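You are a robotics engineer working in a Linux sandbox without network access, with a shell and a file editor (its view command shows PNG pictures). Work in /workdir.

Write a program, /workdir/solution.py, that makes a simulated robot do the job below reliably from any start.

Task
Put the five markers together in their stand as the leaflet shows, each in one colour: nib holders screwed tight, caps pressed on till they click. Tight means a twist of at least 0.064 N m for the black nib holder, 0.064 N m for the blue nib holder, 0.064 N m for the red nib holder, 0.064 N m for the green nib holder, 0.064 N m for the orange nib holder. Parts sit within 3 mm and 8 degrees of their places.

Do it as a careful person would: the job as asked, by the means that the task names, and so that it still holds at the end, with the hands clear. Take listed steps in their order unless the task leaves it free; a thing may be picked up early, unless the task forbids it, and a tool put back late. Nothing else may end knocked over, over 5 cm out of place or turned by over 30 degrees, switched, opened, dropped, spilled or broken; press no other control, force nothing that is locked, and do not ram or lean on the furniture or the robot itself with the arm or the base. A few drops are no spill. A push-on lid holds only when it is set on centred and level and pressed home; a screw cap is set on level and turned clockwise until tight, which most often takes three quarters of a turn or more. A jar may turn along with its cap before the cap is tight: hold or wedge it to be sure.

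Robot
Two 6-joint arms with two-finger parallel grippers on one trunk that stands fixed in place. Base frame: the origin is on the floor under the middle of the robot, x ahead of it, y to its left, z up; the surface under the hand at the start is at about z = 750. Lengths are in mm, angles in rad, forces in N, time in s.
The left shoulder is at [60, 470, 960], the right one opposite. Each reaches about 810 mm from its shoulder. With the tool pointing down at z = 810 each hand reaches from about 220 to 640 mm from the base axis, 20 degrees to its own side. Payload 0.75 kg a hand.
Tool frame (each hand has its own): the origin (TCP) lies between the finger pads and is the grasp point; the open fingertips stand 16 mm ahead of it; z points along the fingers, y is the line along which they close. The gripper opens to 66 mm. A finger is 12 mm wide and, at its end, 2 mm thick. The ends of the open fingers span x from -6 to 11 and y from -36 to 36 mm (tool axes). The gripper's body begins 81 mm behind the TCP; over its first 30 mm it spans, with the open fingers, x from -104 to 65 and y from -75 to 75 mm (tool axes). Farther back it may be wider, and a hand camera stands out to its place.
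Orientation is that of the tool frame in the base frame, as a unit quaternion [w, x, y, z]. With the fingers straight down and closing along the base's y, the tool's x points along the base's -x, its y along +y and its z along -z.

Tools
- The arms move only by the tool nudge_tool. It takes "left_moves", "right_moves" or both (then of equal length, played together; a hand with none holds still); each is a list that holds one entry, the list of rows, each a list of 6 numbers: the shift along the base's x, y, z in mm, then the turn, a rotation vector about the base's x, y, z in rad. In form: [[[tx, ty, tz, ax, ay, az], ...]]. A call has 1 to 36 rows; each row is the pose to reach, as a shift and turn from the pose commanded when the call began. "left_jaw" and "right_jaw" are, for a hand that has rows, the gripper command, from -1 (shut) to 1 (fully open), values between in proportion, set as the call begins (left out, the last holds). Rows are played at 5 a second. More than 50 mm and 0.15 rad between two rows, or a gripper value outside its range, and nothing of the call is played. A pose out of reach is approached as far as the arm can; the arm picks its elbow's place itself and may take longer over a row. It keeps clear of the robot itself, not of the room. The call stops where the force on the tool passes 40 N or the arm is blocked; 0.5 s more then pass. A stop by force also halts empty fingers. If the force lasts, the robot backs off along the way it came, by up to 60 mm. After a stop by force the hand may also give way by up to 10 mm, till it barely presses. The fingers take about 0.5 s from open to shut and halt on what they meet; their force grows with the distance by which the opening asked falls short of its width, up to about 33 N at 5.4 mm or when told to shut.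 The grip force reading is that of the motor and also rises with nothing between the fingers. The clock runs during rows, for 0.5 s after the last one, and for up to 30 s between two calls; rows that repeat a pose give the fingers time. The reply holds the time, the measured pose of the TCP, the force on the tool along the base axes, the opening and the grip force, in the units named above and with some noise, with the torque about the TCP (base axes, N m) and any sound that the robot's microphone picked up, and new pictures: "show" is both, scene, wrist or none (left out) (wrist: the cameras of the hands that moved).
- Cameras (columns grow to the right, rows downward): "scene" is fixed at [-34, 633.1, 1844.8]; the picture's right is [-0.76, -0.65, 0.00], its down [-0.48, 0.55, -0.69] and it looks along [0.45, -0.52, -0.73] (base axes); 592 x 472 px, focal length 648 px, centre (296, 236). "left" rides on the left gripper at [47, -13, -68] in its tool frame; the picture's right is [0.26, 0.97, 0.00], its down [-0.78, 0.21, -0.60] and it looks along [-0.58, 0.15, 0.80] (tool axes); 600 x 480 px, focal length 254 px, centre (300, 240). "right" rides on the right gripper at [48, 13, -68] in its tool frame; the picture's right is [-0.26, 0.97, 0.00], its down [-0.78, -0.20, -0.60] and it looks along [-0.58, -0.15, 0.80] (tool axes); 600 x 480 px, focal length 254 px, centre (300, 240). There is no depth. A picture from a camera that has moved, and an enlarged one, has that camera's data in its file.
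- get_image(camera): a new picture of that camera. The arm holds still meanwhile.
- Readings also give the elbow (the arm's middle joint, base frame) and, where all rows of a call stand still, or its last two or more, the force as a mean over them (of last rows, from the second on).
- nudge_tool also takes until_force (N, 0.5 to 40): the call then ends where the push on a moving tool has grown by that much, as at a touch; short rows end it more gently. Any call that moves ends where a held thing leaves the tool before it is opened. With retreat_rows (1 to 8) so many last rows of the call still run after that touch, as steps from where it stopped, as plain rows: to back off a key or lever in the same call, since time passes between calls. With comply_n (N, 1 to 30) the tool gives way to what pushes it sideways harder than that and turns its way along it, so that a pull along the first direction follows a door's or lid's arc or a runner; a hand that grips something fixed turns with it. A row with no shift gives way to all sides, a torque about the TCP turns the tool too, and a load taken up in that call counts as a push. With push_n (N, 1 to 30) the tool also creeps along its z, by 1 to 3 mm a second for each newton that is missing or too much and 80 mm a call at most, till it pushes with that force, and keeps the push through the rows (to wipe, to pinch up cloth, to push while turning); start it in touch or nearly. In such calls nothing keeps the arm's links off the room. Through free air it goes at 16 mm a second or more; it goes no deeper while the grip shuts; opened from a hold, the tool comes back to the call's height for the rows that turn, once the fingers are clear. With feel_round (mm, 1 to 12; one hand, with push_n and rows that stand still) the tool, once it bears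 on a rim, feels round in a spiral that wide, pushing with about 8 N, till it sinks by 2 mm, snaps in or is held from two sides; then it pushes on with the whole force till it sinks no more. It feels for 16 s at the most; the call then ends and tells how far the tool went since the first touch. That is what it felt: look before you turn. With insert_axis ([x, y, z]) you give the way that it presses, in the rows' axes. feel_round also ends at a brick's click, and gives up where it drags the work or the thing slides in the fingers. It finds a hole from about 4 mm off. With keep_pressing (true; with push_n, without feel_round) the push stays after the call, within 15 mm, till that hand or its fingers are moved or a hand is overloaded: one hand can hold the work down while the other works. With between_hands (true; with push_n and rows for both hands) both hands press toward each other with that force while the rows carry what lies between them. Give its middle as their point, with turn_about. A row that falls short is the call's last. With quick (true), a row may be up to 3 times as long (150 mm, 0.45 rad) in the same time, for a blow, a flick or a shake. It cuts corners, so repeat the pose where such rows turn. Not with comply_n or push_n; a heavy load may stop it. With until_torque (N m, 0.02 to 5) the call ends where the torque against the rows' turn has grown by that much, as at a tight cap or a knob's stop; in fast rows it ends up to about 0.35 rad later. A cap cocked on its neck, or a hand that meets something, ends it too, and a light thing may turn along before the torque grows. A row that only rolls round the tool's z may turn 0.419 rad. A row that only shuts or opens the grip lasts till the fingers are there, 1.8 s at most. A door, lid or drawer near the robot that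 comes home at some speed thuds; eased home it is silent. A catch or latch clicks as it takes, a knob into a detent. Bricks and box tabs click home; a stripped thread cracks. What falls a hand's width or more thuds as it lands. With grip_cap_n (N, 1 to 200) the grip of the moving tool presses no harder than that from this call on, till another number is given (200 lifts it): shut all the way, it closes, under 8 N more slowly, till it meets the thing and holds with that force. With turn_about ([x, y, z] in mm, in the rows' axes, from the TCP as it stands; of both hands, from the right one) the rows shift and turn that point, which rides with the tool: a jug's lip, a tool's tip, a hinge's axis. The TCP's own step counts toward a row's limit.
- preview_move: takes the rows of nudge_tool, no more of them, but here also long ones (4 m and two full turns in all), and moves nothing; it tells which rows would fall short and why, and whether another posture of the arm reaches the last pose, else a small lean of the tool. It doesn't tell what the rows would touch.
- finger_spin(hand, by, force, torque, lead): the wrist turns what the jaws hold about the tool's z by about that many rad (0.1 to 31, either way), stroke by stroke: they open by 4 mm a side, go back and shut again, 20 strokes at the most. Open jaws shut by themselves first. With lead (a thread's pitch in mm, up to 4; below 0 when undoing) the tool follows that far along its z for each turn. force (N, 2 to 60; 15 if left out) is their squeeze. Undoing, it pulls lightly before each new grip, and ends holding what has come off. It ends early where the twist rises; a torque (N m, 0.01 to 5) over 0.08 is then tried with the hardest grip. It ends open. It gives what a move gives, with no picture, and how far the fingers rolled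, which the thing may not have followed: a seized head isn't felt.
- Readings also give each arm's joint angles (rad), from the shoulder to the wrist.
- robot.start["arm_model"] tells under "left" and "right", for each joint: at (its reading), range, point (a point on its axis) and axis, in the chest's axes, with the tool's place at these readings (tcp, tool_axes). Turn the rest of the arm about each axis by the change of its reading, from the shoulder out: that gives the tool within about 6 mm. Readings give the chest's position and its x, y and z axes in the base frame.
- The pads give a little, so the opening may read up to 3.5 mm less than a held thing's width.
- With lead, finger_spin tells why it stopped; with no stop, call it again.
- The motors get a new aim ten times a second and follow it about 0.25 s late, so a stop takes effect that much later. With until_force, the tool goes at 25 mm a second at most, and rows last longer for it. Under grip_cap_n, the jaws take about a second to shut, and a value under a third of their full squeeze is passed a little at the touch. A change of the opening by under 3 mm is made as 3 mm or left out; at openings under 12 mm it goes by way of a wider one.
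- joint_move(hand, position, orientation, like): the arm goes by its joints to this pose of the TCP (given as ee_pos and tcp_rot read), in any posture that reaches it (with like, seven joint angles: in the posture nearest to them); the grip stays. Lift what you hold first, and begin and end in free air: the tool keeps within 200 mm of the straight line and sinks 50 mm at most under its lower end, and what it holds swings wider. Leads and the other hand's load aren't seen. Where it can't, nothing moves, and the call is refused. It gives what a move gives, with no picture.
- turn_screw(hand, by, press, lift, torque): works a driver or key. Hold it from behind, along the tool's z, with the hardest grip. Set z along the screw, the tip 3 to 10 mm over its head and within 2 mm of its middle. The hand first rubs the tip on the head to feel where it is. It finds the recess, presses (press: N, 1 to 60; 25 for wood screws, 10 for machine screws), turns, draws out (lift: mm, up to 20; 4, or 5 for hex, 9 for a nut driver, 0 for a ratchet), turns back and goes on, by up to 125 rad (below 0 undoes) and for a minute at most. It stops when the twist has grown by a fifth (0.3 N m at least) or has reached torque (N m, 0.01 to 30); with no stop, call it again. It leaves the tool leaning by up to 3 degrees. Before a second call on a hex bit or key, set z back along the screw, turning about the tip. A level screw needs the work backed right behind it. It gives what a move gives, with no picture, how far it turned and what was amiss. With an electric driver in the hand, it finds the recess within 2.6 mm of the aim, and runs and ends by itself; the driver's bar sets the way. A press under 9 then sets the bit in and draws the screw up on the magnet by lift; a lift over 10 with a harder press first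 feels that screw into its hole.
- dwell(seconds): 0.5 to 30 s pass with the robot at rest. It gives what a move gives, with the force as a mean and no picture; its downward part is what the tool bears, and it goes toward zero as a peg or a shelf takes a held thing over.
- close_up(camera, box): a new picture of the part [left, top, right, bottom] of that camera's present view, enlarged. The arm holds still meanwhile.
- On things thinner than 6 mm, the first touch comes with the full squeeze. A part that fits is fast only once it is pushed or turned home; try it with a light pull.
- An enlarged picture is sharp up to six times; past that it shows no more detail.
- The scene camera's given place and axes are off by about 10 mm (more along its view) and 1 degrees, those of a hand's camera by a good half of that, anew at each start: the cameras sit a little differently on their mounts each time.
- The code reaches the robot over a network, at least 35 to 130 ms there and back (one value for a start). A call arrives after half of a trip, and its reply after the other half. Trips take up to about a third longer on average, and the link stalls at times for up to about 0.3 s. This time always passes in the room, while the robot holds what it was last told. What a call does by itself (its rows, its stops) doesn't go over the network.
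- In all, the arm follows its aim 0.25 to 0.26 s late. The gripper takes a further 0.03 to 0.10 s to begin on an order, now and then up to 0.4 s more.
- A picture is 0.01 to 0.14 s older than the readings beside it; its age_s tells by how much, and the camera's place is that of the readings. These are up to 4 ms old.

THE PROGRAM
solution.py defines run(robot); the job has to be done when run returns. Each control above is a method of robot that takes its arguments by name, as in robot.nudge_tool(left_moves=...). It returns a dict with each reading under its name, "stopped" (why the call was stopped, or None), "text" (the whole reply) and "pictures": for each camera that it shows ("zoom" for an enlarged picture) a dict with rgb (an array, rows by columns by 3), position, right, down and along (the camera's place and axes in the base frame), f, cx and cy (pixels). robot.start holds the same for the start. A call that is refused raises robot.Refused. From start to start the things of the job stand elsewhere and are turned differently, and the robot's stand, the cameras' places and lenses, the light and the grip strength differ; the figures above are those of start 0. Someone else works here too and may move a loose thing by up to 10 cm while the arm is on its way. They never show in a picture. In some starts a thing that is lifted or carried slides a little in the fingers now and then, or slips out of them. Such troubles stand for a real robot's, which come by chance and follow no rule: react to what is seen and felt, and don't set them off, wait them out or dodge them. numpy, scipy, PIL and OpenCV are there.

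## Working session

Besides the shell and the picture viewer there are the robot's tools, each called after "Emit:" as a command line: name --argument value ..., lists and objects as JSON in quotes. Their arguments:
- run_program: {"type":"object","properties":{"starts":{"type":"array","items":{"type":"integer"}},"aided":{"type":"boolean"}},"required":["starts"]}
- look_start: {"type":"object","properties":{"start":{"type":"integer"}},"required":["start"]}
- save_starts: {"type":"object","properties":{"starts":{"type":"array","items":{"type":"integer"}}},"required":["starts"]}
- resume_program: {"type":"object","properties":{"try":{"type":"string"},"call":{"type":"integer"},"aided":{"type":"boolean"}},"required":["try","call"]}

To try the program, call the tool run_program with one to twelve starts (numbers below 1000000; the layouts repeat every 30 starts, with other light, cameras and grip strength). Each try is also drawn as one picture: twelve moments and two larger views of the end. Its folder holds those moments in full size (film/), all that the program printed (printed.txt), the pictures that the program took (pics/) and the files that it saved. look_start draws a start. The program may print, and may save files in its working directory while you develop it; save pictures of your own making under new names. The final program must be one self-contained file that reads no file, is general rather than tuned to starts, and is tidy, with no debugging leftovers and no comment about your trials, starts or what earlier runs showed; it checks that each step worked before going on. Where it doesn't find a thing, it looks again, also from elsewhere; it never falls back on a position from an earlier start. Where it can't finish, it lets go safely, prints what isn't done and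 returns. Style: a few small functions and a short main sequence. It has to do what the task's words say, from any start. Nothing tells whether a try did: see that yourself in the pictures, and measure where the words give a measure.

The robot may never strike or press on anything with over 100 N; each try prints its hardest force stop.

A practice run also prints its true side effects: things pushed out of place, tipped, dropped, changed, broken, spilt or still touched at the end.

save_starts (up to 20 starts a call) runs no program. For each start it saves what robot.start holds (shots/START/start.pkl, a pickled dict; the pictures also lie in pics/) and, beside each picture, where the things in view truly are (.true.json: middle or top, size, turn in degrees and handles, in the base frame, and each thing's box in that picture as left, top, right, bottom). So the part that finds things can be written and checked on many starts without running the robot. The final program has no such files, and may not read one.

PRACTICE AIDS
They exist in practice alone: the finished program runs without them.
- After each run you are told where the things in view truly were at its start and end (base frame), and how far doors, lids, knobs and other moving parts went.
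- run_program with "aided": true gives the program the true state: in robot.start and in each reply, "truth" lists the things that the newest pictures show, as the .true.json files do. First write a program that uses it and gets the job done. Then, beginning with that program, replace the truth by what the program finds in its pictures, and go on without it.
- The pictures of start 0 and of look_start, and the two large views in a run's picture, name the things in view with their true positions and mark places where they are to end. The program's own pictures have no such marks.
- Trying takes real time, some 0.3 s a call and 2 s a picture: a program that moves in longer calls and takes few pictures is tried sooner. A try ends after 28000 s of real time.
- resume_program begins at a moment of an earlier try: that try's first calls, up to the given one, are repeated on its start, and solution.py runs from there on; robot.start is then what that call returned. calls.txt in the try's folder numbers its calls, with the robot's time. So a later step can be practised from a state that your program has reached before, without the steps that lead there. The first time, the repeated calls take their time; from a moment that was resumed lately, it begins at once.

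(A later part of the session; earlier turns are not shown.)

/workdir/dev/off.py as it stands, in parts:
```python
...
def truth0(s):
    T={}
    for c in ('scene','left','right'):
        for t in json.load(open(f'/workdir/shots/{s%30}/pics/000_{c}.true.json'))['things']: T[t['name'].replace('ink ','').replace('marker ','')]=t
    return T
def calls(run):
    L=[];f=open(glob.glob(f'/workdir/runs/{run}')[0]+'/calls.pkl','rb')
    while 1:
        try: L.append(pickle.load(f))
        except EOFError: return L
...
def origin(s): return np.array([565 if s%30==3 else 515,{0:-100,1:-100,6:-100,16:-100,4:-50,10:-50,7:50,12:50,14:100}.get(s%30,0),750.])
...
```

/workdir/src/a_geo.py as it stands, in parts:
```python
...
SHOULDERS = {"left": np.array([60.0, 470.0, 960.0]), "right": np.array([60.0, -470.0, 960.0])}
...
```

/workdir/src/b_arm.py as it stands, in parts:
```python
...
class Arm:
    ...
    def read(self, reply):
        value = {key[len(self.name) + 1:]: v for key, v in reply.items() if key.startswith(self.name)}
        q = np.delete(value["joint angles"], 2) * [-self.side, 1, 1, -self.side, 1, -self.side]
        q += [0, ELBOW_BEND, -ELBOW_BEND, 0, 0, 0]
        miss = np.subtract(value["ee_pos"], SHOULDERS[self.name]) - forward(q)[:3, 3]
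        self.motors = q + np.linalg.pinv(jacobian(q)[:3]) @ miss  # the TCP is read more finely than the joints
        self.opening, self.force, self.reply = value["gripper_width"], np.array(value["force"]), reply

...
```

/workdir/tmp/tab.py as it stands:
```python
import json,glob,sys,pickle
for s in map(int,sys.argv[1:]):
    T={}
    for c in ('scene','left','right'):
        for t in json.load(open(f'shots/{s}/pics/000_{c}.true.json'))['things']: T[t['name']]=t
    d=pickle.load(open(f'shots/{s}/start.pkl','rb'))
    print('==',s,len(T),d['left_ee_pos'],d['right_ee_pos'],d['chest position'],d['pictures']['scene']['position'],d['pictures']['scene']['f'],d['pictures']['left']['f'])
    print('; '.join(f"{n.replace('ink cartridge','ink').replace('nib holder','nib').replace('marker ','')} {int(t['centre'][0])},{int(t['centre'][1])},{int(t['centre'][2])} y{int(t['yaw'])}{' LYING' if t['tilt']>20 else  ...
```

```bash
cd /workdir && cat src/e_parts.py src/f_bench.py src/g_hands.py
```

```text
# ---------------------------------------------------------------- the parts' shapes

WHITE, OWN, HOLLOW = 1, 2, 3
# Rings from the foot up: height, half length of the flats, radius, and what the surface above looks like.
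PROFILES = {
    "barrel": ((0, 0, 0, OWN), (0, 8.5, 1.5, OWN), (1, 8.5, 2.5, OWN), (34, 8.5, 2.5, WHITE), (45, 8.5, 2.5, OWN),
               (78.5, 8.5, 2.5, OWN), (80, 8.5, 1, OWN), (80, 0, 8.7, WHITE), (88, 0, 8.7, WHITE), (88, 0, 7, HOLLOW),
               (88, 0, 0, 0)),
    "cartridge": ((0, 0, 0, OWN), (0, 0, 5, OWN), (2, 0, 6, OWN), (76, 0, 6, WHITE), (88, 0, 6, WHITE),
                  (90, 0, 4.5, WHITE), (90, 0, 0, 0)),
    "nib holder": ((0, 0, 0, OWN), (0, 0, 11.2, OWN), (20, 0, 11.2, OWN), (23, 0, 10.5, OWN), (23, 0, 7.2, WHITE),
                   (36, 0, 7, WHITE), (45, 0, 4.2, WHITE), (45, 0, 2.8, OWN), (51, 0, 2.8, OWN), (55, 0, 1.2, OWN),
                   (55, 0, 0, 0)),
    "cap": ((0, 0, 0, OWN), (0, 0, 10.5, OWN), (36, 0, 10.5, OWN), (39, 0, 9.6, OWN), (39, 0, 0, 0)),
}


class Shape:
    """A part as a mesh of rings."""

    def __init__(self, profile):
        self.profile = profile = np.array(profile, float)
        rings = [np.r_[a[:3] + (b - a)[:3] * t, a[3]] for a, b in zip(profile, profile[1:])
                 for t in np.linspace(0, 1, int((b[0] - a[0]) / 3.3) + 1, endpoint=False)]
        height, flat, radius, looks = np.array(rings + [profile[-1]]).T[..., None, None]
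        around = turn(Z, np.arange(97) * np.pi / 48)[:, :2, 0]
        rim = (flat + radius + 1e-3) * around / abs(around).max(1, keepdims=True)
        core = np.clip(rim, -flat, flat)
        self.mesh = mesh = np.dstack([core + radius * unit(rim - core), height + 0 * rim[..., :1]])
        self.normals = np.cross(mesh[1:, 1:] - mesh[:-1, :-1], mesh[1:, :-1] - mesh[:-1, 1:])
        self.levels = (self.normals * mesh[:-1, :-1]).sum(2)
        self.looks = looks[:-1, 0]
        self.length, self.radius = profile[-1, 0], (profile[:, 1] + profile[:, 2]).max()
        self.hull = mesh[np.isin(height.ravel(), profile[:, 0]), :96:12].reshape(-1, 3)

    def distance(self, points):
        """Roughly how far points in the part's frame are from it (below zero inside)."""
        flat, radius = (np.interp(points[..., 2:], self.profile[:, 0], self.profile[:, k]) for k in (1, 2))
        sideways = norm(np.maximum(abs(points[..., :2]) - flat, 0), axis=-1) - radius[..., 0]
        return np.maximum(sideways, abs(points[..., 2] - self.length / 2) - self.length / 2)

    def outline(self, eye, bare=(-1, 999)):
        """Edges seen from the eye between two heights: point, direction, 0, and the side that has the colour."""
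        mesh, looks = self.mesh, self.looks * (self.normals @ eye > self.levels)
        edges = []
        for start, end, inner, outer in ((mesh[:-1, 1:], mesh[1:, 1:], looks, np.roll(looks, -1, 1)),
                                         (mesh[1:-1, 1::4], mesh[1:-1, 2::4], looks[1:, 1::4], looks[:-1, 1::4])):
            on = inner != outer
            side = (inner[on] == OWN) * 1.0 - (outer[on] == OWN)
            edges.append(np.c_[(start[on] + end[on]) / 2, unit(end[on] - start[on]), 0 * side, side])
        edges = np.vstack(edges)
        passed = edges[:, :3] + unit(eye - edges[:, :3]) * np.array([2, 4, 7, 11, 16, 23, 32, 45])[:, None, None]
        return edges[(self.distance(passed) > -0.4).all(0) & (edges[:, 2] > bare[0]) & (edges[:, 2] < bare[1])]


SHAPES = {kind: Shape(profile) for kind, profile in PROFILES.items()}


class Part:
    def __init__(self, kind, colour, pose):
        self.kind, self.colour, self.shape, self.pose = kind, colour, SHAPES[kind], pose

    def __repr__(self):
        return f"{self.colour} {self.kind}"

    @property
    def upright(self):
        return self.pose[2, 2] > 0.9

    @property
    def middle(self):
        return self.pose[:3, 3] + self.pose[:3, 2] * self.shape.length / 2

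    @property
    def play(self):
        """How far its shift and turn may be from what was thought while it rests."""
        return (3, 3, 2, *((0.01, 0.01) if self.upright else (0.1, 0.1)), 0.2)

    def outline(self, eye):
        """Its edges, less those that a tray or socket may hide."""
        sunk = self.upright and self.shape.length > 60 and self.pose[2, 3] > 2.5
        return self.shape.outline(eye, (BLOCK[2] + 2 - self.pose[2, 3] if sunk else -1, 999))


# ---------------------------------------------------------------- finding the parts

def likeness(views, part, offsets=np.zeros((1, 3))):
    """How well (up to 1) the part's colour ends at its outline in the views, for each shift of it."""
    total, weight = np.zeros(len(offsets)), 0.3
    for view in views:
        pose = inv(view.camera) @ part.pose
        edges = part.outline(inv(pose)[:3, 3])
        scale = view.scale(part.middle)
        inward = view.trace(edges, pose)[1] * edges[:, 7:] * -(1 + scale)
        pixels = view.pixels(apply(part.pose, edges[:, :3]) + offsets[:, None])
        shares = sample(view.free, pixels) * min(scale, 1.5) * abs(edges[:, 7]) / (abs(edges[:, 7]).sum() + 1)
        tint = view.tints[part.colour]
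        total += (shares * (sample(tint, pixels + inward) - sample(tint, pixels - inward))).sum(1) / 255
        weight += shares.sum(1)
    return total / weight


def coloured_spots(views, colour):
    """Points over the table that have a colour in most views, the plainest first."""
    spots = []
    for height in (6, 16, 28, 62):
        grid = plan_grid(340, 560, 4, height)
        total, weight = 0, 1.5
        for view in views:
            pixels = view.pixels(grid)
            free = sample(view.free, pixels)
            total, weight = total + free * sample(view.tints[colour], pixels) / 255, weight + free
        plan = cv2.GaussianBlur(total / weight, (0, 0), 1.2)
        plan -= cv2.morphologyEx(plan, cv2.MORPH_OPEN, np.ones((15, 15)))
        peaks = (plan == cv2.dilate(plan, np.ones((7, 7)))) & (plan > 0.15)
        spots += zip(plan[peaks], grid[peaks])
    return [spot for _, spot in sorted(spots, key=lambda entry: -entry[0])[:100]]


def resting_poses(kind, lying):
    """Ways for a part to rest with the middle of its coloured length over the origin."""
    shape = SHAPES[kind]
    if not lying:
        return turn(Z, np.arange(0, 90, 15 if kind == "barrel" else 90) * DEG)
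    middle = 12 if kind == "nib holder" else shape.length / 2
    return shift(shape.radius * Z) @ turn(Z, np.arange(0, 360, 15) * DEG) @ turn(Y, np.pi / 2) @ shift(-middle * Z)


def best_views(views, colour, spot):
    def worth(view):
        pixel = view.pixels(spot[None])
        return sample(view.free, pixel)[0] * (100 + sample(view.tints[colour], pixel)[0]) * min(view.scale(spot), 2)

    return sorted(filter(worth, views), key=worth)[-6:]


def fit_part(views, part, spread, reach=2.0):
    """Move a part, by about `spread` at most, onto its edges in the views; returns the share of them that it meets."""
    start, to_foot = part.pose @ shift(part.shape.length / 2 * Z), shift(-part.shape.length / 2 * Z)
    to_cameras = inv(np.array([view.camera for view in views]))

    def place(step):
        return to_cameras @ moved(start, step) @ to_foot

    scale = np.mean([view.scale(part.middle) for view in views])
    reaches = np.int32(2 + scale * reach * np.array([1, 0.8, 0.6, 0.4, 0.2, 0.1]))
    step, miss = fit(views, part.outline, place, np.zeros(6), np.array(spread), reaches)
    part.pose = moved(start, step) @ to_foot
    expected = sum(sample(view.free, view.trace(part.outline(inv(pose)[:3, 3]), pose)[0]).sum()
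                   for view, pose in zip(views, place(step)))
    return (abs(miss) < 0.5 + 0.3 * scale).sum() / max(expected, 30)


def part_at(views, kind, colour, spot, lying):
    """The likeliest pose of a part near a spot: (score, part)."""
    offsets = np.array(list(itertools.product(range(-9, 10, 3), range(-9, 10, 3), (0, 7))))
    views, poses = best_views(views, colour, spot), shift(spot * (1, 1, 0)) @ resting_poses(kind, lying)
    scores = np.array([likeness(views, Part(kind, colour, pose), offsets) for pose in poses])
    pose, offset = np.unravel_index(scores.argmax(), scores.shape)
    part = Part(kind, colour, shift(offsets[offset]) @ poses[pose])
    if scores.max() < 0.2:
        return 0, part
    share = fit_part(views, part, part.play)
    return np.sqrt(share * max(likeness(views, part)[0], 0)), part


def find_parts(views, colour, kinds, known):
    """The parts of one colour, one of each kind at most, that the views show apart from the known ones."""
    def taken(point, gap):
        return any(part.shape.distance(apply(inv(part.pose), point[None])) < gap for part in known + found)

    spots, found, candidates = coloured_spots(views, colour), [], []
    for lying, enough in ((False, 0.7), (True, 0.4)):
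        left = [spot for spot in spots if not taken(spot, 6) and (spot[2] < 20 or not lying)][:20 if lying else 100]
        missing = [kind for kind in kinds if kind not in [part.kind for part in found]]
        candidates += [part_at(views, kind, colour, spot, lying) for kind in missing for spot in left]
        for score, part in sorted(candidates, key=lambda entry: -entry[0]):
            if score > enough and part.kind in missing and not taken(part.middle, 3):
                missing.remove(part.kind)
                part.score = score
                found.append(part)
    find_parts.rest = [(s, p) for s, p in sorted(candidates, key=lambda entry: -entry[0]) if not taken(p.middle, 3)]
    return found


# ---------------------------------------------------------------- the bench: what stands where, and how to get round it

LEAFLET_FOOT, LEAFLET_LEAN = 168.0, 24 * DEG  # the leaflet leans back behind the stand
SIGHT = turn(X, 27 * DEG)  # from a hand camera's axis to the middle of what the fingers leave free


class Trouble(Exception):
    """A step did not work."""


def box_distance(points, pose, half_x, half_y, height):
    beyond = abs(apply(inv(pose), points) - height / 2 * Z) - (half_x, half_y, height / 2)
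    return norm(np.maximum(beyond, 0), axis=-1) + np.minimum(beyond.max(-1), 0)


def pointing(heading, tilt):
    """The tool tilted from straight down toward a heading, its camera underneath."""
    return turn(Z, heading) @ turn(Y, np.pi - tilt)


class Bench:
    def __init__(self, robot):
        self.arms = [Arm(robot, name) for name in SHOULDERS]
        self.stand = np.eye(4)
        self.floor = 100.0  # kept above until the parts have been found
        self.parts = []
        self.random = np.random.default_rng(0)

    def other(self, arm):
        return self.arms[arm is self.arms[0]]

    def clearance(self, arm, q, opening=None, ignore=()):
        """For each row of joints, the least gap (mm) between the arm and anything else."""
        middles, radii = arm.balls(q, opening or arm.opening)
        leaflet = self.stand @ shift((LEAFLET_FOOT, 20, 0)) @ turn(Y, LEAFLET_LEAN) @ shift(50 * X)
        gaps = np.min([middles[..., 2] - self.floor - 12 * (radii > 0), box_distance(middles, leaflet, 50, 215, 315),
                       box_distance(middles, self.stand, *BLOCK), box_distance(middles, self.stand, *BASE)], axis=0)
        for part in self.parts:
            if part is not arm.load and part not in ignore:
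                near = abs(middles - part.pose[:3, 3]).max(-1) < 160
                gaps[near] = np.minimum(gaps[near], part.shape.distance(apply(inv(part.pose), middles[near])))
        other = self.other(arm)
        others, sizes = other.balls(other.joints, other.opening)
        apart = cdist(middles[:, ::-5].reshape(-1, 3), others) - sizes
        return np.minimum((gaps - radii).min(1), (apart.min(1).reshape(len(q), -1) - radii[::-5]).min(1) - 30)

    def go(self, arm, goal, opening=None):
        """Take an arm to the given joints, raised and drawn in on the way as far as is needed."""
        start, routes = arm.joints, []
        for lift, fold in sorted(itertools.product((0, 0.08, 0.16, 0.25, 0.4, 0.6), (0, 0.5)), key=sum):
            up, inward = np.array([0, -lift, 0, 0, 0, 0]), np.array([0, -0.7 * fold, fold, 0, 0, 0])
            corners = start, start + up, (start + goal) / 2 + up + inward, goal + up, goal
            path = np.vstack([np.linspace(a, b, row_count(a, b, 40) + 1) for a, b in zip(corners, corners[1:])])
            fine = np.linspace(path[:-1], path[1:], 3, axis=1).reshape(-1, 6)
            gaps, tips = self.clearance(arm, fine, opening), arm.tool_at(fine)[:, :3, 3]
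            wanted = np.min([gaps[end] - 1 + 0.15 * norm(tips - tips[end], axis=1) for end in (0, -1)], axis=0)
            routes.append(((gaps - np.minimum(wanted, 25)).min(), path))
            if routes[-1][0] >= 0:
                break
        arm.travel(max(routes, key=lambda route: route[0])[1][1:], opening=opening)

    def park(self, arm):
        self.go(arm, backward(shift((240, -90 * arm.side, 60)) @ pointing(0, 0)) + arm.errors[:6])

    def viewpoints(self, arm, points, nearest, farthest, count=30000):
        """Rows of joints from which the hand's camera takes in all the points, and the camera's poses there."""
        heading, tilt, roll, distance = self.random.uniform((-np.pi, 0, -np.pi, nearest),
                                                            (np.pi, 80 * DEG, np.pi, farthest), (count, 4)).T
        cameras = (shift(points.mean(0)) @ pointing(heading, tilt) @ turn(Z, roll) @ shift(np.outer(-distance, Z))
                   @ inv(SIGHT))
        q = arm.joints_for(cameras @ inv(moved(arm.mount, arm.errors[9:])))
        seen = apply(inv(cameras), points)
        good = (joint_room(q) > 0.1) & (abs(seen[..., :2] / seen[..., 2:] + (0, 0.52)) < (1.0, 0.33)).all((1, 2))
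        return q[good], cameras[good]

    def go_to_best(self, arm, options, costs, opening=None):
        """Go to the cheapest of the given joints that leaves room round the arm; says whether there was one."""
        for q in options[np.argsort(costs)]:
            if self.clearance(arm, q[None], opening)[0] > 25:
                self.go(arm, q, opening)
                return True
        return False


def calibrate(bench, arm):
    """Find the arm's errors from pictures of the stand taken in unlike postures; returns the pictures."""
    views, seen, tried = [], [], []
    for _ in range(24):
        aim = bench.random.uniform(-1, 1, 3) * (80, 200, 0) if tried and not views else 0
        options, cameras = bench.viewpoints(arm, box_corners(*BLOCK) + aim, *((170, 280) if views else (280, 340)))
        eyes = cameras[:, :3, 3]
        costs = 4 * np.maximum(eyes[:, 0] + 20, 0) + np.maximum(170 - eyes[:, 2], 0)
        if views:
            costs -= 20 * cdist(options, tried + arm.errors[:6], w=(4, 4, 4, 1, 2, 1)).min(1)
        else:
            costs -= 200 * abs(cameras[:, 1, 0]) + eyes[:, 2]
        bench.go_to_best(arm, options, costs, FULL_OPENING)
        tried.append(arm.motors)
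        view = arm.look()
        stand = spot_stand(view, bench.stand)
        if stand is not None:
            views.append(view)
            seen.append(stand)
            solve_arm(arm, views, seen)
        if len(views) == 8:
            arm.grey[:] = table_colour(views)
            return views
    raise Trouble("the stand was not found")


def look_round(bench, arm, points, count, nearest, farthest, enlarged=False):
    """Pictures of some points from unlike sides."""
    views, middle = [], points.mean(0)
    options, cameras = bench.viewpoints(arm, points, nearest, farthest)
    sights = unit(cameras[:, :3, 3] - middle)
    for _ in range(count):
        costs = 0.15 * abs(options - arm.joints).sum(1) + 2 * abs(sights[:, 2] - 0.75)
        for view in views:
            costs += 4 * np.maximum(sights @ unit(view.camera[:3, 3] - middle) - 0.4, 0)
        if bench.go_to_best(arm, options, costs, FULL_OPENING):
            views.append(arm.look(points if enlarged else None))
    return views


# ---------------------------------------------------------------- taking and placing

PINCH = np.array([3.0, 0.0, 6.0])  # the point between the finger pads that is put on a part's axis
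GRIP_HEIGHT = {"barrel": 64, "cartridge": 78, "nib holder": 15, "cap": 25}


def grasp(height, heading, tilt):
    """Tool poses in a part's frame."""
    return shift(height * Z) @ pointing(heading, tilt) @ shift(-PINCH)
```

```bash
cd /workdir && cat dev/hook.py dev/x.py dev/e5.py dev/e6.py dev/e7.py dev/sub.py dev/off.py lg sv
```

```text
# ---- dev only
import pickle,time,os,json,traceback
np.set_printoptions(suppress=True,linewidth=200,precision=2)
LOGF=open('log.txt','w')
def log(*a):
    print(f'[{REC.n}]',*a,file=LOGF,flush=True)
class Rec:
    def __init__(s,robot):
        s.r=robot;s.start=robot.start;s.Refused=robot.Refused;s.n=0;s.f=open('calls.pkl','wb');s.t0=time.time();s.truth={};s.rec('start',{},robot.start)
    def rec(s,name,kw,r):
        d={k:v for k,v in r.items() if k!='pictures'};d['call']=(name,kw);d['wall']=time.time()-s.t0;d['n']=s.n
        pickle.dump(d,s.f);s.f.flush();s.last=r
        if r.get('stopped'): log('STOPPED',name,r['stopped'])
    def __getattr__(s,name):
        def call(**kw):
            r=getattr(s.r,name)(**kw);s.n+=1;s.rec(name,kw,r);return r
        return call
def hook(robot):
    global REC
    REC=Rec(robot);os.makedirs('views',exist_ok=True);return REC
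_look=Arm.look
def look(self,*a,**k):
    v=_look(self,*a,**k);v.n=REC.n
    pic=dict(v.picture);pic['rgb']=cv2.imencode('.png',np.ascontiguousarray(pic['rgb']))[1]
    pickle.dump(dict(picture=pic,camera=v.camera,motors=v.motors,free=np.packbits(v.free>0),tool=self.tool,opening=self.opening,arm=self.name,grey=self.grey),open(f'views/{REC.n:04d}.pkl','wb'));return v
Arm.look=look
def save(bench,tag=None):
    d=dict(stand=bench.stand,floor=bench.floor,parts=[{k:v for k,v in p.__dict__.items() if k!='shape'} for p in bench.parts],
      arms=[dict({k:v for k,v in a.__dict__.items() if k not in('robot','reply')},load=bench.parts.index(a.load) if a.load else None) for a in bench.arms],
      pics={c:dict(p,rgb=np.zeros(p['rgb'].shape[:2]+(0,))) for c,p in REC.start['pictures'].items()},
      extra={k:v for k,v in bench.__dict__.items() if k in('sockets','colours')})
    pickle.dump(d,open(f'state_{tag or REC.n}.pkl','wb'));log('saved',tag,'t',REC.last.get('time'),'wall',round(time.time()-REC.t0),'cpu',round(time.process_time()))
def restore(robot,f):
    d=pickle.load(open(f,'rb'));robot.start=dict(robot.dwell(seconds=.5),pictures=d['pics']);b=Bench(robot);b.stand=d['stand'];b.floor=d['floor'];b.__dict__.update(d['extra'])
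    for p in d['parts']:
        q=Part(p['kind'],p['colour'],p['pose']);q.__dict__.update(p);b.parts.append(q)
    for a,s in zip(b.arms,d['arms']):
        a.__dict__.update(s);a.load=None if s['load'] is None else b.parts[s['load']];a.read(robot.start)
    return b
def P6(T): return np.r_[T[:3,3],Rotation.from_matrix(T[:3,:3]).as_euler('ZYX',degrees=True)[::-1]]
def D6(a,b): return step_between(a,b)/np.repeat([1,DEG],3)
def part_of(b,name): return next(p for p in b.parts if repr(p)==name)
def best_tool(b,a,part,pose,tilt,rise,ignore=()):
    H=np.arange(0,360,90 if part.kind=='barrel' else 5)*DEG;T=pose@grasp(GRIP_HEIGHT[part.kind],H,tilt*DEG)
    q=a.joints_for(T);room=np.minimum(joint_room(q),joint_room(a.joints_for(shift(rise*Z)@T)));c=b.clearance(a,q,2*part.shape.radius+16,(part,*ignore))
    i=np.argmax(np.minimum(room*60,c)-abs(q[:,3]));log('heading',H[i]/DEG,'room',room[i],'clear',c[i]);return T[i]
def xpick(b,a,part,tilt):
    T=best_tool(b,a,part,part.pose,tilt,45);G=inv(part.pose)@T
    b.go(a,a.joints_for(shift(45*Z)@T),2*part.shape.radius+16);p0=part.pose
    v=a.look(apply(part.pose,part.shape.hull*1.3));log('pre',fit_part([v],part,part.play,3),D6(p0,part.pose))
    T=part.pose@G;a.move(shift(12*Z)@T,12);a.move(T,4,1);log('at',D6(T,a.tool))
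    a.set_jaws(0);log('grip',a.opening,a.reply[a.name+'_grasp_force'],D6(T,a.tool))
    a.load,a.grip=part,inv(a.tool)@part.pose
    a.move(shift(40*Z)@a.tool,6);part.pose=p0=a.tool@a.grip
    v=a.look(apply(part.pose,part.shape.hull*1.2));log('inhand',fit_part([v],part,(2,2,2,.05,.05,.05),3),D6(p0,part.pose));a.grip=inv(a.tool)@part.pose;log('tool in part',P6(inv(a.grip)),'pinch',apply(inv(a.grip),PINCH[None]))
def xhover(b,a,mouth,tilt,target=None):
    part=a.load;T=best_tool(b,a,part,mouth,tilt,15)
    H=np.arange(0,360,90 if part.kind=='barrel' else 1)*DEG;C=mouth@turn(Z,H);mouth=C[np.argmin([norm(step_between(T,c@inv(a.grip))[3:]) for c in C])]
    b.go(a,a.joints_for(shift(28*Z)@mouth@inv(a.grip)));a.move(shift(16*Z)@mouth@inv(a.grip),5);part.pose=p0=a.tool@a.grip
    V=xlook(b,a,mouth,True)
    for v in V:
        c=v.camera
        if target is None: s,miss=fit([v],stand_outline,lambda s:[inv(c)@shift(s)@b.stand],np.zeros(3),np.ones(3),(8,5,3,2))
        else: s,miss=fit([v],target.outline,lambda s:[inv(c)@shift(s)@target.pose],np.zeros(3),np.ones(3),(10,8,5,3,2))
        log('align',s,len(miss),np.median(abs(miss)));v.camera=shift(-s)@c
    log('stereo',fit_part(V,part,(2,2,2,.05,.05,.05),2),D6(p0,part.pose));a.grip=inv(a.tool)@part.pose
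    return mouth
def xlook(b,a,mouth,go=False,h=70):
    o=b.other(a);pts=apply(mouth,box_corners(22,22,(a.load.shape.length if a.load else h)+40)-25*Z)
    if go:
        Q,C=b.viewpoints(o,pts,190,260);S=unit(C[:,:3,3]-mouth[:3,3]);own=unit((a.camera(a.motors,a.errors)[:3,3]-mouth[:3,3])*(1,1,0))
        b.go_to_best(o,Q,2*abs(S@own)+3*abs(S[:,2]-.55)+.1*abs(Q-o.joints).sum(1),66)
    return [a.look(pts),o.look(pts)]
def xlower(a,mouth,depth,extra=6):
    a.move(shift(10*Z)@mouth@inv(a.grip),3)
    def foot(): return (a.tool@a.grip)[:3,3]-mouth[:3,3]
    for i in range(14):
        f=foot();log('  ',f,D6(mouth,a.tool@a.grip)[3:])
        if f[2]<1: break
        a.creep(a.grip[:3,3],[np.r_[-.8*f[:2],-1.2]])
    c=foot()[2]
    while c>-depth-extra:
        a.creep(a.grip[:3,3],[(0,0,-1.5),(0,0,-3)]);c-=3;log('   down',round(c,1),foot(),a.force,a.reply.get('sound'))
        if foot()[2]-c>extra: break
    return foot()
def xrelease(a):
    p=a.load;p.pose=a.tool@a.grip;a.command([a.joints]*2);a.set_jaws(2*p.shape.radius+14);a.load=None;a.move(shift(25*Z)@a.tool@shift(-25*Z),8)
def run(robot):
    robot=hook(robot);b=Bench(robot);V=[]
    b.park(b.arms[1])
    for a in b.arms:
        V+=calibrate(b,a)
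        for x,y in ((-80,150),(-80,380),(130,380),(130,170)):
            V+=look_round(b,a,box_corners(60,60,30)+(x,y*a.side,0),2,220,290)
        b.park(a)
        log(a.name,a.errors/np.r_[[DEG]*6,[1]*6,[DEG]*3])
    pickle.dump({v.n:v.camera for v in V},open('cams.pkl','wb'))
    save(b,'cal')
def run(robot):
    robot=hook(robot);b=restore(robot,'/workdir/runs/008_start5/state_cal.pkl');L,R=b.arms
    b.parts=[Part(*p) for p in pickle.load(open('/workdir/tmp/parts5.pkl','rb'))];b.floor=0
    for a,n in ((R,'red nib holder'),(R,'red cap'),(L,'black barrel'),(L,'blue cartridge')):
        p=part_of(b,n);k=p.shape.length/90
        log(n,[v.n for v in look_round(b,a,apply(p.pose,p.shape.hull*1.2-4*Z),4,100+40*k,140+40*k,True)])
        if n=='red cap': b.park(R)
    save(b,'dims')
    p=part_of(b,'blue barrel');xpick(b,L,p,35)
    m=xhover(b,L,shift((0,58,35)),35);save(b,'hover')
    xlower(L,m,30);xlook(b,L,m);xrelease(L);xlook(b,L,m);save(b,'barrel')
def run(robot):
    robot=hook(robot);b=restore(robot,'/workdir/runs/008_start5/state_cal.pkl');a=b.arms[0]
    def show(t,T):
        log(t,round(a.reply['time'],1),D6(T,a.tool),np.round(1000*(a.joints-a.joints_for(T))),a.force)
    def pic(T):
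        r=robot.get_image(camera='left');p=r['pictures']['left'];c=shift(p['position']-SHOULDERS['left']);c[:3,:3]=np.transpose([p[k] for k in('right','down','along')])
        log('pic',D6(T,a.tool_at(backward(c@inv(a.mount))+a.errors[:6])),'left_ee_pos' in r)
    for k,T in enumerate((shift((0,116,170))@pointing(0,25*DEG),shift((0,30,150))@pointing(-.7,40*DEG))):
        b.go(a,a.joints_for(T));show('go',T);pic(T)
        for s in (.5,.5,.5,1,2,4,8):
            a.read(robot.dwell(seconds=s));show('dw',T)
        pic(T)
        for i in range(5):
            a.read(robot.nudge_tool(left_moves=[[[0]*6]]));show('0',T)
        for i in range(12):
            a.read(robot.nudge_tool(left_moves=[[[0,0,0,0,.002*(k+1),0]]]));show('rot',T)
def sub(f,*pairs):
    s=open(f).read()
    for a,b in zip(pairs[::2],pairs[1::2]):
        assert a in s,(f,a); s=s.replace(a,b)
    open(f,'w').write(s)
def between(f,a,b,new):
    s=open(f).read();i=s.index(a);j=s.index(b,i+1) if b else len(s);open(f,'w').write(s[:i]+new+s[j:])
import glob,pickle,json,sys,time,os
from PIL import Image
for f in sorted(glob.glob('/workdir/src/*.py')): exec(compile(open(f).read(),f,'exec'))
np.set_printoptions(suppress=True,linewidth=200,precision=2)
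def loadpic(f):
    j=json.load(open(f[:-4]+'.json')); j['rgb']=np.array(Image.open(f).convert('RGB')); return j
class Fake:
    def __init__(s,start): s.start=start
    def get_image(s,camera): return {'pictures':{camera:s.pic}}
def overlay(v,shape,pose,bare=(-1,999),size=300,pad=12,raw=False):
    E=shape.outline((inv(pose)@v.camera)[:3,3],bare);px,n=v.trace(E,inv(v.camera)@pose);c=(px.min(0)+px.max(0))/2;r=np.ptp(px,axis=0).max()/2+pad;s=size/2/r
    M=np.array([[s,0,-(c[0]-r-.5)*s-.5],[0,s,-(c[1]-r-.5)*s-.5]]);im=cv2.warpAffine((255*(v.picture['rgb']/255)**.75).astype('uint8'),M,(size,size),flags=cv2.INTER_CUBIC)
    if not raw:
      for u,f in zip((px-c+r)*s,sample(v.free,px)): cv2.circle(im,(int(np.clip(u[0],-9,9999)),int(np.clip(u[1],-9,9999))),1,(0,255,255) if f>.99 else (255,0,255),-1)
    return im
def sheet(ims,fn,n=6):
    ims=list(ims);ims+=[0*ims[0]]*(-len(ims)%n);Image.fromarray(np.vstack([np.hstack(ims[i:i+n]) for i in range(0,len(ims),n)])).save(fn)
def truth0(s):
    T={}
    for c in ('scene','left','right'):
        for t in json.load(open(f'/workdir/shots/{s%30}/pics/000_{c}.true.json'))['things']: T[t['name'].replace('ink ','').replace('marker ','')]=t
    return T
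def calls(run):
    L=[];f=open(glob.glob(f'/workdir/runs/{run}')[0]+'/calls.pkl','rb')
    while 1:
        try: L.append(pickle.load(f))
        except EOFError: return L
def loadview(f):
    d=pickle.load(open(f,'rb'));d['picture']['rgb']=cv2.imdecode(d['picture']['rgb'],1);v=View(d['picture'],d['camera'],d['motors'],d.get('grey',np.full(3,128.)))
    v.free=np.unpackbits(d['free'])[:v.free.size].reshape(v.free.shape);v.tool=d['tool'];v.opening=d['opening'];v.arm=d['arm'];v.n=int(f[-8:-4]);return v
def loadviews(run): return [loadview(f) for f in sorted(glob.glob(f'/workdir/runs/{run}/views/*.pkl'))]
def P6(T): return np.r_[T[:3,3],Rotation.from_matrix(T[:3,:3]).as_euler('ZYX',degrees=True)[::-1]]
def D6(a,b): return step_between(a,b)/np.repeat([1,DEG],3)
def plot(x,y,c=None,w=520,h=160,title=''):
    im=np.full((h,w,3),255,'uint8');x=np.array(x,float);y=np.array(y,float)
    fx=lambda v:int(40+(v-x.min())/(np.ptp(x)+1e-9)*(w-50));fy=lambda v:int(h-15-(v-y.min())/(np.ptp(y)+1e-9)*(h-25))
    def ticks(v):
        s=10**np.floor(np.log10(np.ptp(v)+1e-9));s=s*(.2 if np.ptp(v)/s<1.5 else .5 if np.ptp(v)/s<3.5 else 1);return np.arange(np.ceil(v.min()/s),v.max()/s)*s
    for t in ticks(y): cv2.line(im,(40,fy(t)),(w,fy(t)),(215,)*3);cv2.putText(im,f'{t:.4g}',(0,fy(t)+3),0,.35,(0,0,0))
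    for t in ticks(x): cv2.line(im,(fx(t),0),(fx(t),h-12),(215,)*3);cv2.putText(im,f'{t:.4g}',(fx(t)-8,h-2),0,.35,(0,0,0))
    for i in range(len(x)): cv2.circle(im,(fx(x[i]),fy(y[i])),2,[(0,0,0),(230,0,0),(0,160,0),(230,140,0),(0,0,255)][int(c[i]) if c is not None else 0],-1)
    cv2.putText(im,title,(45,10),0,.4,(0,0,0));return im
def surveyviews(run):
    V=loadviews(run);C=pickle.load(open(f'/workdir/runs/{run}/cams.pkl','rb'));V=[v for v in V if v.n in C]
    for v in V: v.camera=C[v.n]
    for h in ('left','right'):
        W=[v for v in V if v.arm==h];g=table_colour(W[:8])
        for v in W: v.grey=g
    return V
def origin(s): return np.array([565 if s%30==3 else 515,{0:-100,1:-100,6:-100,16:-100,4:-50,10:-50,7:50,12:50,14:100}.get(s%30,0),750.])
def truepart(s,name):
    t=truth0(s)[name];c,k=name.split(' ',1);P=shift(np.array(t['centre'])-origin(s))@turn(Z,t['yaw']*DEG)
    if t['tilt']>20: P=P@turn(X,-t['tilt']*DEG)
    return Part(k,c,P@shift(-Z*SHAPES[k].length/2))
#!/bin/bash
d=$(ls -d /workdir/runs/${1}* | tail -1); sed -E 's/  +/ /g; s/([0-9]\.[0-9]{2})[0-9]+/\1/g; s/\[ /[/g' $d/log.txt
#!/usr/bin/env python
exec(open('/workdir/dev/off.py').read())
d=sorted(glob.glob(f'/workdir/runs/{sys.argv[1]}*'))[-1];n=int(sys.argv[2]);w=int(sys.argv[3]);N=[]
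for a in sys.argv[4:]: N+=range(int(a.split('-')[0]),int(a.split('-')[-1])+1)
ims=[]
for f in sorted(glob.glob(d+'/views/*.pkl')):
    if N and int(f[-8:-4]) not in N: continue
    v=loadview(f);im=cv2.resize((255*(v.picture['rgb']/255)**.8).astype('uint8'),(w,w*4//5),interpolation=cv2.INTER_AREA);cv2.putText(im,f"{v.n} {v.arm[0]} f{v.picture['f']:.0f} {v.rgb.shape[1]}",(2,12),0,.4,(255,255,0));ims.append(im)
sheet(ims,'/workdir/tmp/m.png',n)
```

```bash
cd /workdir; ls runs; ls start0/pics pics; ls runs/009*; cat tmp/c7.py; python tmp/tab.py 0 5
```

```text
002_start6
003_start6
004_start5
005_start13
005_start5
005_start6
006_start0
006_start5
007_start5
008_start0
008_start11
008_start13
008_start15
008_start16
008_start2
008_start3
008_start5
009_start5
010_start5
pics:

start0/pics:
000_left.json
000_left.png
000_right.json
000_right.png
000_scene.json
000_scene.png
calls.pkl
calls.txt
film
film.png
log.txt
pics
printed.txt
solution.py
state_barrel.pkl
state_dims.pkl
state_hover.pkl
views
exec(open('/workdir/dev/off.py').read())
for s in map(int,sys.argv[1:]):
    V=surveyviews(f'008_start{s}');T=truth0(s);K=[]
    for c in COLOURS[::-1]:
        t=time.time();F=find_parts(V,c,list(SHAPES),K);K=K+F
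        print(s,c,f'{time.time()-t:.0f}s',end=': ')
        for P in F:
            tr=T.get(repr(P));print(f"{P.kind[:3]}{'' if P.upright else '-L'} {P.score:.2f}",f"e{norm(P.middle+origin(s)-tr['centre']):.0f}" if tr else '',end='; ')
        print('|',*[f'{p.kind[:3]} {sc:.2f}' for sc,p in find_parts.rest[:1]])
    pickle.dump([(p.kind,p.colour,p.pose) for p in K],open(f'tmp/parts{s}.pkl','wb'))
== 0 16 [321.4, 146.3, 1028.2] [332.8, -115.8, 1038.9] [-0.1, 0.1, 960.0] [ -34.   633.1 1844.8] 648.4 254.3
black barrel 690,160,794 y-145; blue barrel 614,240,799 y-90; green barrel 458,240,799 y-90; orange barrel 557,328,794 y-123; red barrel 406,240,799 y-90; black ink 562,160,800 y-90; blue ink 406,160,800 y-90; green ink 510,160,800 y-90; orange ink 458,160,800 y-90; red ink 614,160,800 y-90; black cap 614,-440,777 y-90; red cap 396,-347,777 y81; black nib 587,-277,761 y3 LYING; blue nib 752,-343,777 y-178; green nib 512,-290,777 y119; red nib 748,-421,777 y-150
== 5 16 [305.5, 178.0, 1095.3] [349.3, -44.8, 999.4] [0.0, -0.1, 960.1] [  92.5 1013.3 1645.4] 648.4 254.3
black barrel 537,406,794 y40; blue barrel 614,340,799 y-90; green barrel 458,340,799 y-90; orange barrel 682,361,794 y91; red barrel 406,340,799 y-90; black ink 562,260,800 y-90; blue ink 406,260,800 y-90; green ink 510,260,800 y-90; orange ink 458,260,800 y-90; red ink 614,260,800 y-90; black cap 614,-340,777 y-90; blue cap 403,-227,777 y-8; red cap 525,-416,769 y-126; black nib 714,-380,777 y180; blue nib 630,-254,785 y-134; red nib 387,-155,777 y36
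```

View /workdir/start0/pics/000_scene.png

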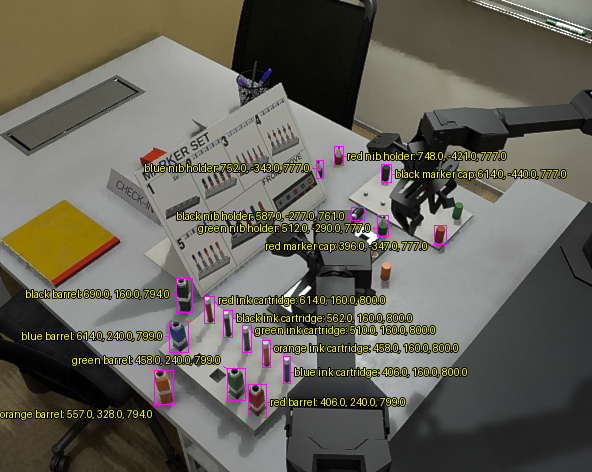

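```bash
cd /workdir && ./lg 009 | tail -50; ls runs/009*/views; ./sv 009 3 400 45-90; ls tmp | head -80
```

```text
[9] red nib holder [3, 5, 7, 9]
[18] red cap [11, 14, 16, 18]
[28] black barrel [22, 24, 26, 28]
[37] blue cartridge [30, 32, 35, 37]
[37] saved dims t None wall 98 cpu 4
[37] heading 270.0 room 0.31 clear 25.33
[39] pre 0.69 [-0.45 -2.06 -1.52 -0.32 0.45 -0.82]
[41] at [0.7 0.56 -0.08 0.07 -0.22 0.19]
[42] grip 21.2 32.4 [1.02 0.37 -0.06 -0.04 -0.36 0.17]
[44] inhand 0.82 [1.75 -2.09 -2.38 -2.63 -0.15 0.68]
[44] tool in part [-0.57 0.13 72.98 179.67 32.4 89.34] pinch [[-0.55 -0.55 66.31]]
[44] heading 0.0 room 0.39 clear -2.75
[50] align [-0.3 -0.59 -1.08] 53 0.30
[50] align [0.51 -0.16 0.59] 58 0.40
[50] stereo 0.50 [-0.4 0.49 1.33 0.19 -1.19 1.15]
[50] saved hover t None wall 143 cpu 4
[51] [0.97 -2.15 14.1 ] [-0.77 -0.49 0.26]
[52] [0.95 -2.03 14. ] [-0.75 -0.47 0.27]
[53] [-1.41 0.5 12.18] [-0.32 0.16 0.6 ]
[54] [-1.06 0.9 11.28] [-0.09 0.19 0.35]
[55] [1.98 -0.05 12.69] [-0.37 -0.46 0.44]
[56] [1.68 -0.89 11.91] [-0.5 -0.43 0.34]
[57] [-0.36 1.12 9.18] [-0.2 0.06 0.7 ]
[58] [0.03 -1.16 8.69] [-0.69 -0.01 0.49]
[59] [-0.64 -0.54 6.92] [-0.68 0.12 0.59]
[60] [-1.06 0.61 5.54] [-0.4 0.26 0.64]
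[61] [-0.68 1.44 3.73] [-0.17 0.19 0.69]
[62] [1.24 0.92 2.98] [-0.27 -0.23 0.8 ]
[63] [1.36 -2.71 2.51] [-0.96 -0.3 0.3 ]
[64] [0.04 -1.58 1.55] [-0.82 -0.01 0.46]
[66] down -1.5 [0.03 0.71 -0.07] [2.7 -3.5 3.8] None
[67] down -4.5 [0.41 0.52 -2.15] [3.7 -2.9 5.1] None
[68] down -7.5 [0.25 0.91 -5.13] [2.7 -4. 3.9] None
[69] down -10.5 [0.09 0.99 -8.11] [1.7 -2.8 4.3] None
[70] down -13.5 [0.24 0.86 -12.47] [-1.1 0.3 4. ] None
[71] down -16.5 [0.13 1.02 -14.55] [3.1 -2.8 4.5] None
[72] down -19.5 [0.28 1.15 -17.43] [1.9 -3.9 3.6] None
[73] down -22.5 [0.56 0.76 -19.82] [2.4 -3.9 4.4] None
[74] down -25.5 [0.24 0.83 -23.01] [2.2 -3.6 4.6] None
[75] down -28.5 [0.93 0.72 -24.5 ] [0.3 -2.6 6.4] None
[76] down -31.5 [1.34 0.57 -24.84] [4.1 -6.6 9.5] None
[83] saved barrel t None wall 189 cpu 5
0003.pkl
0005.pkl
0007.pkl
0009.pkl
0011.pkl
0014.pkl
0016.pkl
0018.pkl
0022.pkl
0024.pkl
0026.pkl
0028.pkl
0030.pkl
0032.pkl
0035.pkl
0037.pkl
0039.pkl
0044.pkl
0049.pkl
0050.pkl
0077.pkl
0078.pkl
0082.pkl
0083.pkl
a1.py
a2.py
a3.py
a4.py
a5.py
a6.py
a7.py
a8.py
a9.py
b1.py
b2.py
b3.py
c1.py
c2.py
c3.py
c4.py
c5.py
c6.py
c7.py
c8.py
c9.py
d1.py
d2.py
d3.py
d4.py
m.png
mont.py
o1
o13.txt
o2
o5.txt
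o_13left.png
o_13right.png
o_5left.png
o_5right.png
parts0.pkl
parts11.pkl
parts13.pkl
parts15.pkl
parts16.pkl
parts3.pkl
parts5.pkl
pnp.pkl
pnp2.pkl
pnp_13.pkl
pnp_5.pkl
scenes0.png
scenes1.png
tab.py
views.pkl
```

View /workdir/tmp/m.png

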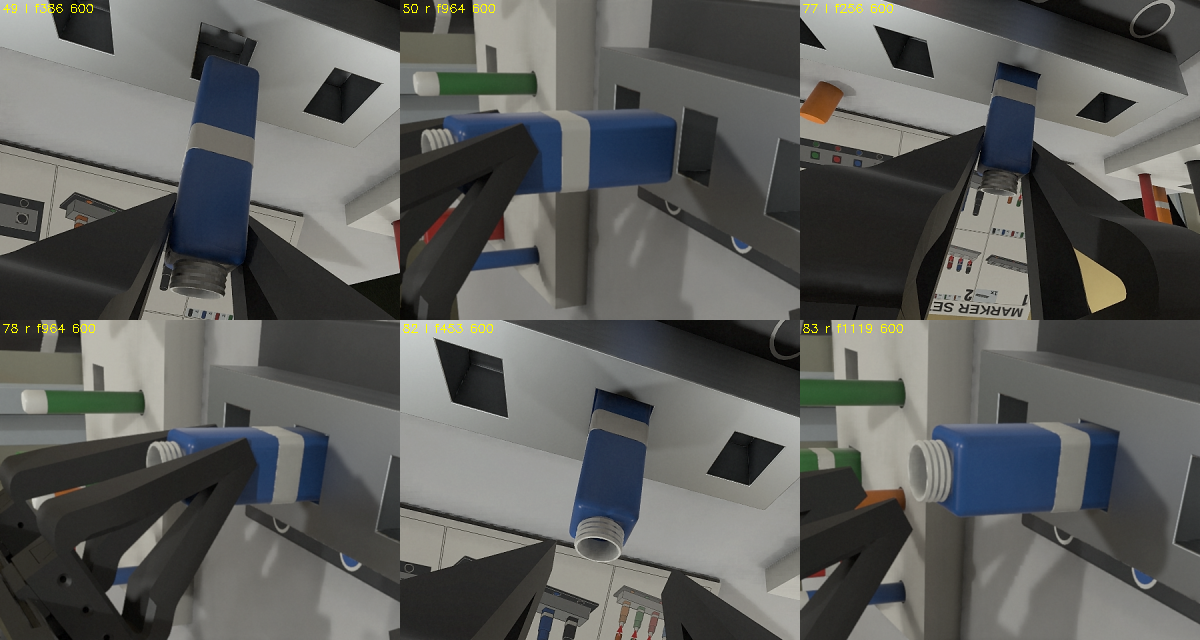

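```bash
cd /workdir && cat > tmp/f1.py <<'E'
exec(open('/workdir/dev/off.py').read())
far=[]
for s in range(20):
    for n,t in truth0(s).items():
        c=np.array(t['centre']);d=[norm((c-S)[:2]) for S in SHOULDERS.values()]
        if t['tilt']>20: print(s,n,c-origin(s),'yaw',t['yaw'],'tilt',t['tilt'],np.round(d))
        far.append((round(min(d)),s,n))
print(sorted(far)[-14:])
for s in (0,3,5,11,13,15,16):
    print(s,[(c,k[:3],np.round(p[:3,3]).tolist(),np.round(p[:3,2],1).tolist()) for k,c,p in pickle.load(open(f'tmp/parts{s}.pkl','rb')) if p[2,2]<.9])
print(5,[(c,k[:3],np.int32(p[:3,3]).tolist()) for k,c,p in pickle.load(open(f'tmp/parts5.pkl','rb'))])
C=calls('009*');import collections
D=collections.defaultdict(list);t=None
for a,b in zip(C,C[1:]):
    t=a.get('time',t);D[b['call'][0]].append((b['wall']-a['wall'],b.get('time',t)-t))
for k,v in D.items(): print(k,len(v),np.mean(v,0))
print(C[42]['text'])
E
python tmp/f1.py
```

```text
0 black nib holder [  72. -177.   11.] yaw 3.0 tilt 90 [914. 561.]
2 blue cap [  57. -395.   10.] yaw -177.0 tilt 89 [1005.  517.]
3 black nib holder [  85. -163.   11.] yaw -2.0 tilt 90 [865. 665.]
7 red cap [  88. -402.   10.] yaw -167.0 tilt 89 [985. 556.]
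8 red nib holder [ 116. -147.   11.] yaw 27.0 tilt 90 [841. 656.]
10 red cap [  92. -401.   10.] yaw -11.0 tilt 89 [1071.  547.]
11 blue nib holder [ -28. -182.   11.] yaw -4.0 tilt 90 [779. 515.]
11 red nib holder [ 148. -147.    9.] yaw 15.0 tilt 108 [863. 684.]
15 black nib holder [  17. -183.   11.] yaw 2.0 tilt 90 [806. 552.]
15 red cap [  80. -206.   10.] yaw 3.0 tilt 89 [862. 597.]
[(687, 10, 'orange barrel'), (689, 7, 'blue nib holder'), (690, 0, 'red nib holder'), (692, 13, 'black barrel'), (702, 0, 'black barrel'), (704, 0, 'blue nib holder'), (705, 4, 'orange barrel'), (705, 14, 'red cap'), (707, 14, 'red nib holder'), (708, 17, 'red nib holder'), (709, 11, 'black barrel'), (719, 19, 'red cap'), (728, 16, 'black nib holder'), (740, 3, 'red nib holder')]
0 [('black', 'nib', [74.0, -205.0, 10.0], [-0.1, 1.0, -0.0])]
3 [('black', 'nib', [84.0, -190.0, 12.0], [0.0, 1.0, -0.0])]
5 []
11 [('red', 'nib', [150.0, -172.0, 18.0], [-0.1, 1.0, -0.3]), ('blue', 'nib', [-29.0, -209.0, 10.0], [0.1, 1.0, 0.0])]
13 []
15 [('red', 'cap', [81.0, -225.0, 9.0], [0.0, 1.0, 0.0]), ('black', 'nib', [19.0, -210.0, 11.0], [-0.0, 1.0, -0.0])]
16 []
5 [('orange', 'cap', [109, -123, 0]), ('orange', 'nib', [-106, -50, 0]), ('orange', 'car', [-56, 259, 6]), ('orange', 'bar', [167, 361, 0]), ('green', 'cap', [-109, -340, 6]), ('green', 'bar', [-56, 340, 5]), ('green', 'nib', [37, -187, 0]), ('green', 'car', [-4, 260, 5]), ('red', 'nib', [-127, -155, 0]), ('red', 'cap', [9, -416, -1]), ('red', 'bar', [-108, 340, 5]), ('red', 'car', [99, 260, 5]), ('blue', 'cap', [-111, -227, 6]), ('blue', 'bar', [100, 341, 5]), ('blue', 'nib', [115, -254, 7]), ('blue', 'car', [-108, 260, 6]), ('black', 'cap', [99, -340, 6]), ('black', 'nib', [199, -380, 0]), ('black', 'car', [47, 260, 5]), ('black', 'bar', [22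, 406, 0])]
dwell 1 [1.18 1.1 ]
nudge_tool 58 [2.9  2.49]
close_up 24 [0.83 0.  ]
time: 303.6
left_ee_pos: [611.2, 337.1, 818.2]
left_tcp_rot: [0.207, 0.695, 0.666, -0.175]
left_force: [-5.2, 0.6, 2.5]
left_mean force: [-6.71, 0.63, 3.42]
left_moment: [0.15, 0.21, -0.13]
left_gripper_width: 21.2
left_grasp_force: 32.4
left_joint angles: [0.052, 0.88, 0.0, 1.091, 0.597, 1.173, -1.799]
left_elbow: [328.8, 455.8, 1104.8]
right_ee_pos: [298.6, -380.8, 1020.0]
right_tcp_rot: [0.003, -0.001, 1.0, -0.002]
right_force: [1.8, 0.4, -0.2]
right_mean force: [1.4, 0.49, 0.14]
right_moment: [0.03, 0.06, -0.01]
right_gripper_width: 66.0
right_grasp_force: 0.1
right_joint angles: [0.361, -0.337, 0.0, 2.051, -0.005, 1.424, 0.36]
right_elbow: [20.0, -485.0, 1263.0]
left joints allow a turn about the tool's z of: [1.222, -4.712]
chest position: [0.0, -0.1, 960.1]
chest axes: [[1.0, 0.0, 0.0], [0.0, 1.0, 0.0], [0.0, 0.0, 1.0]]
```

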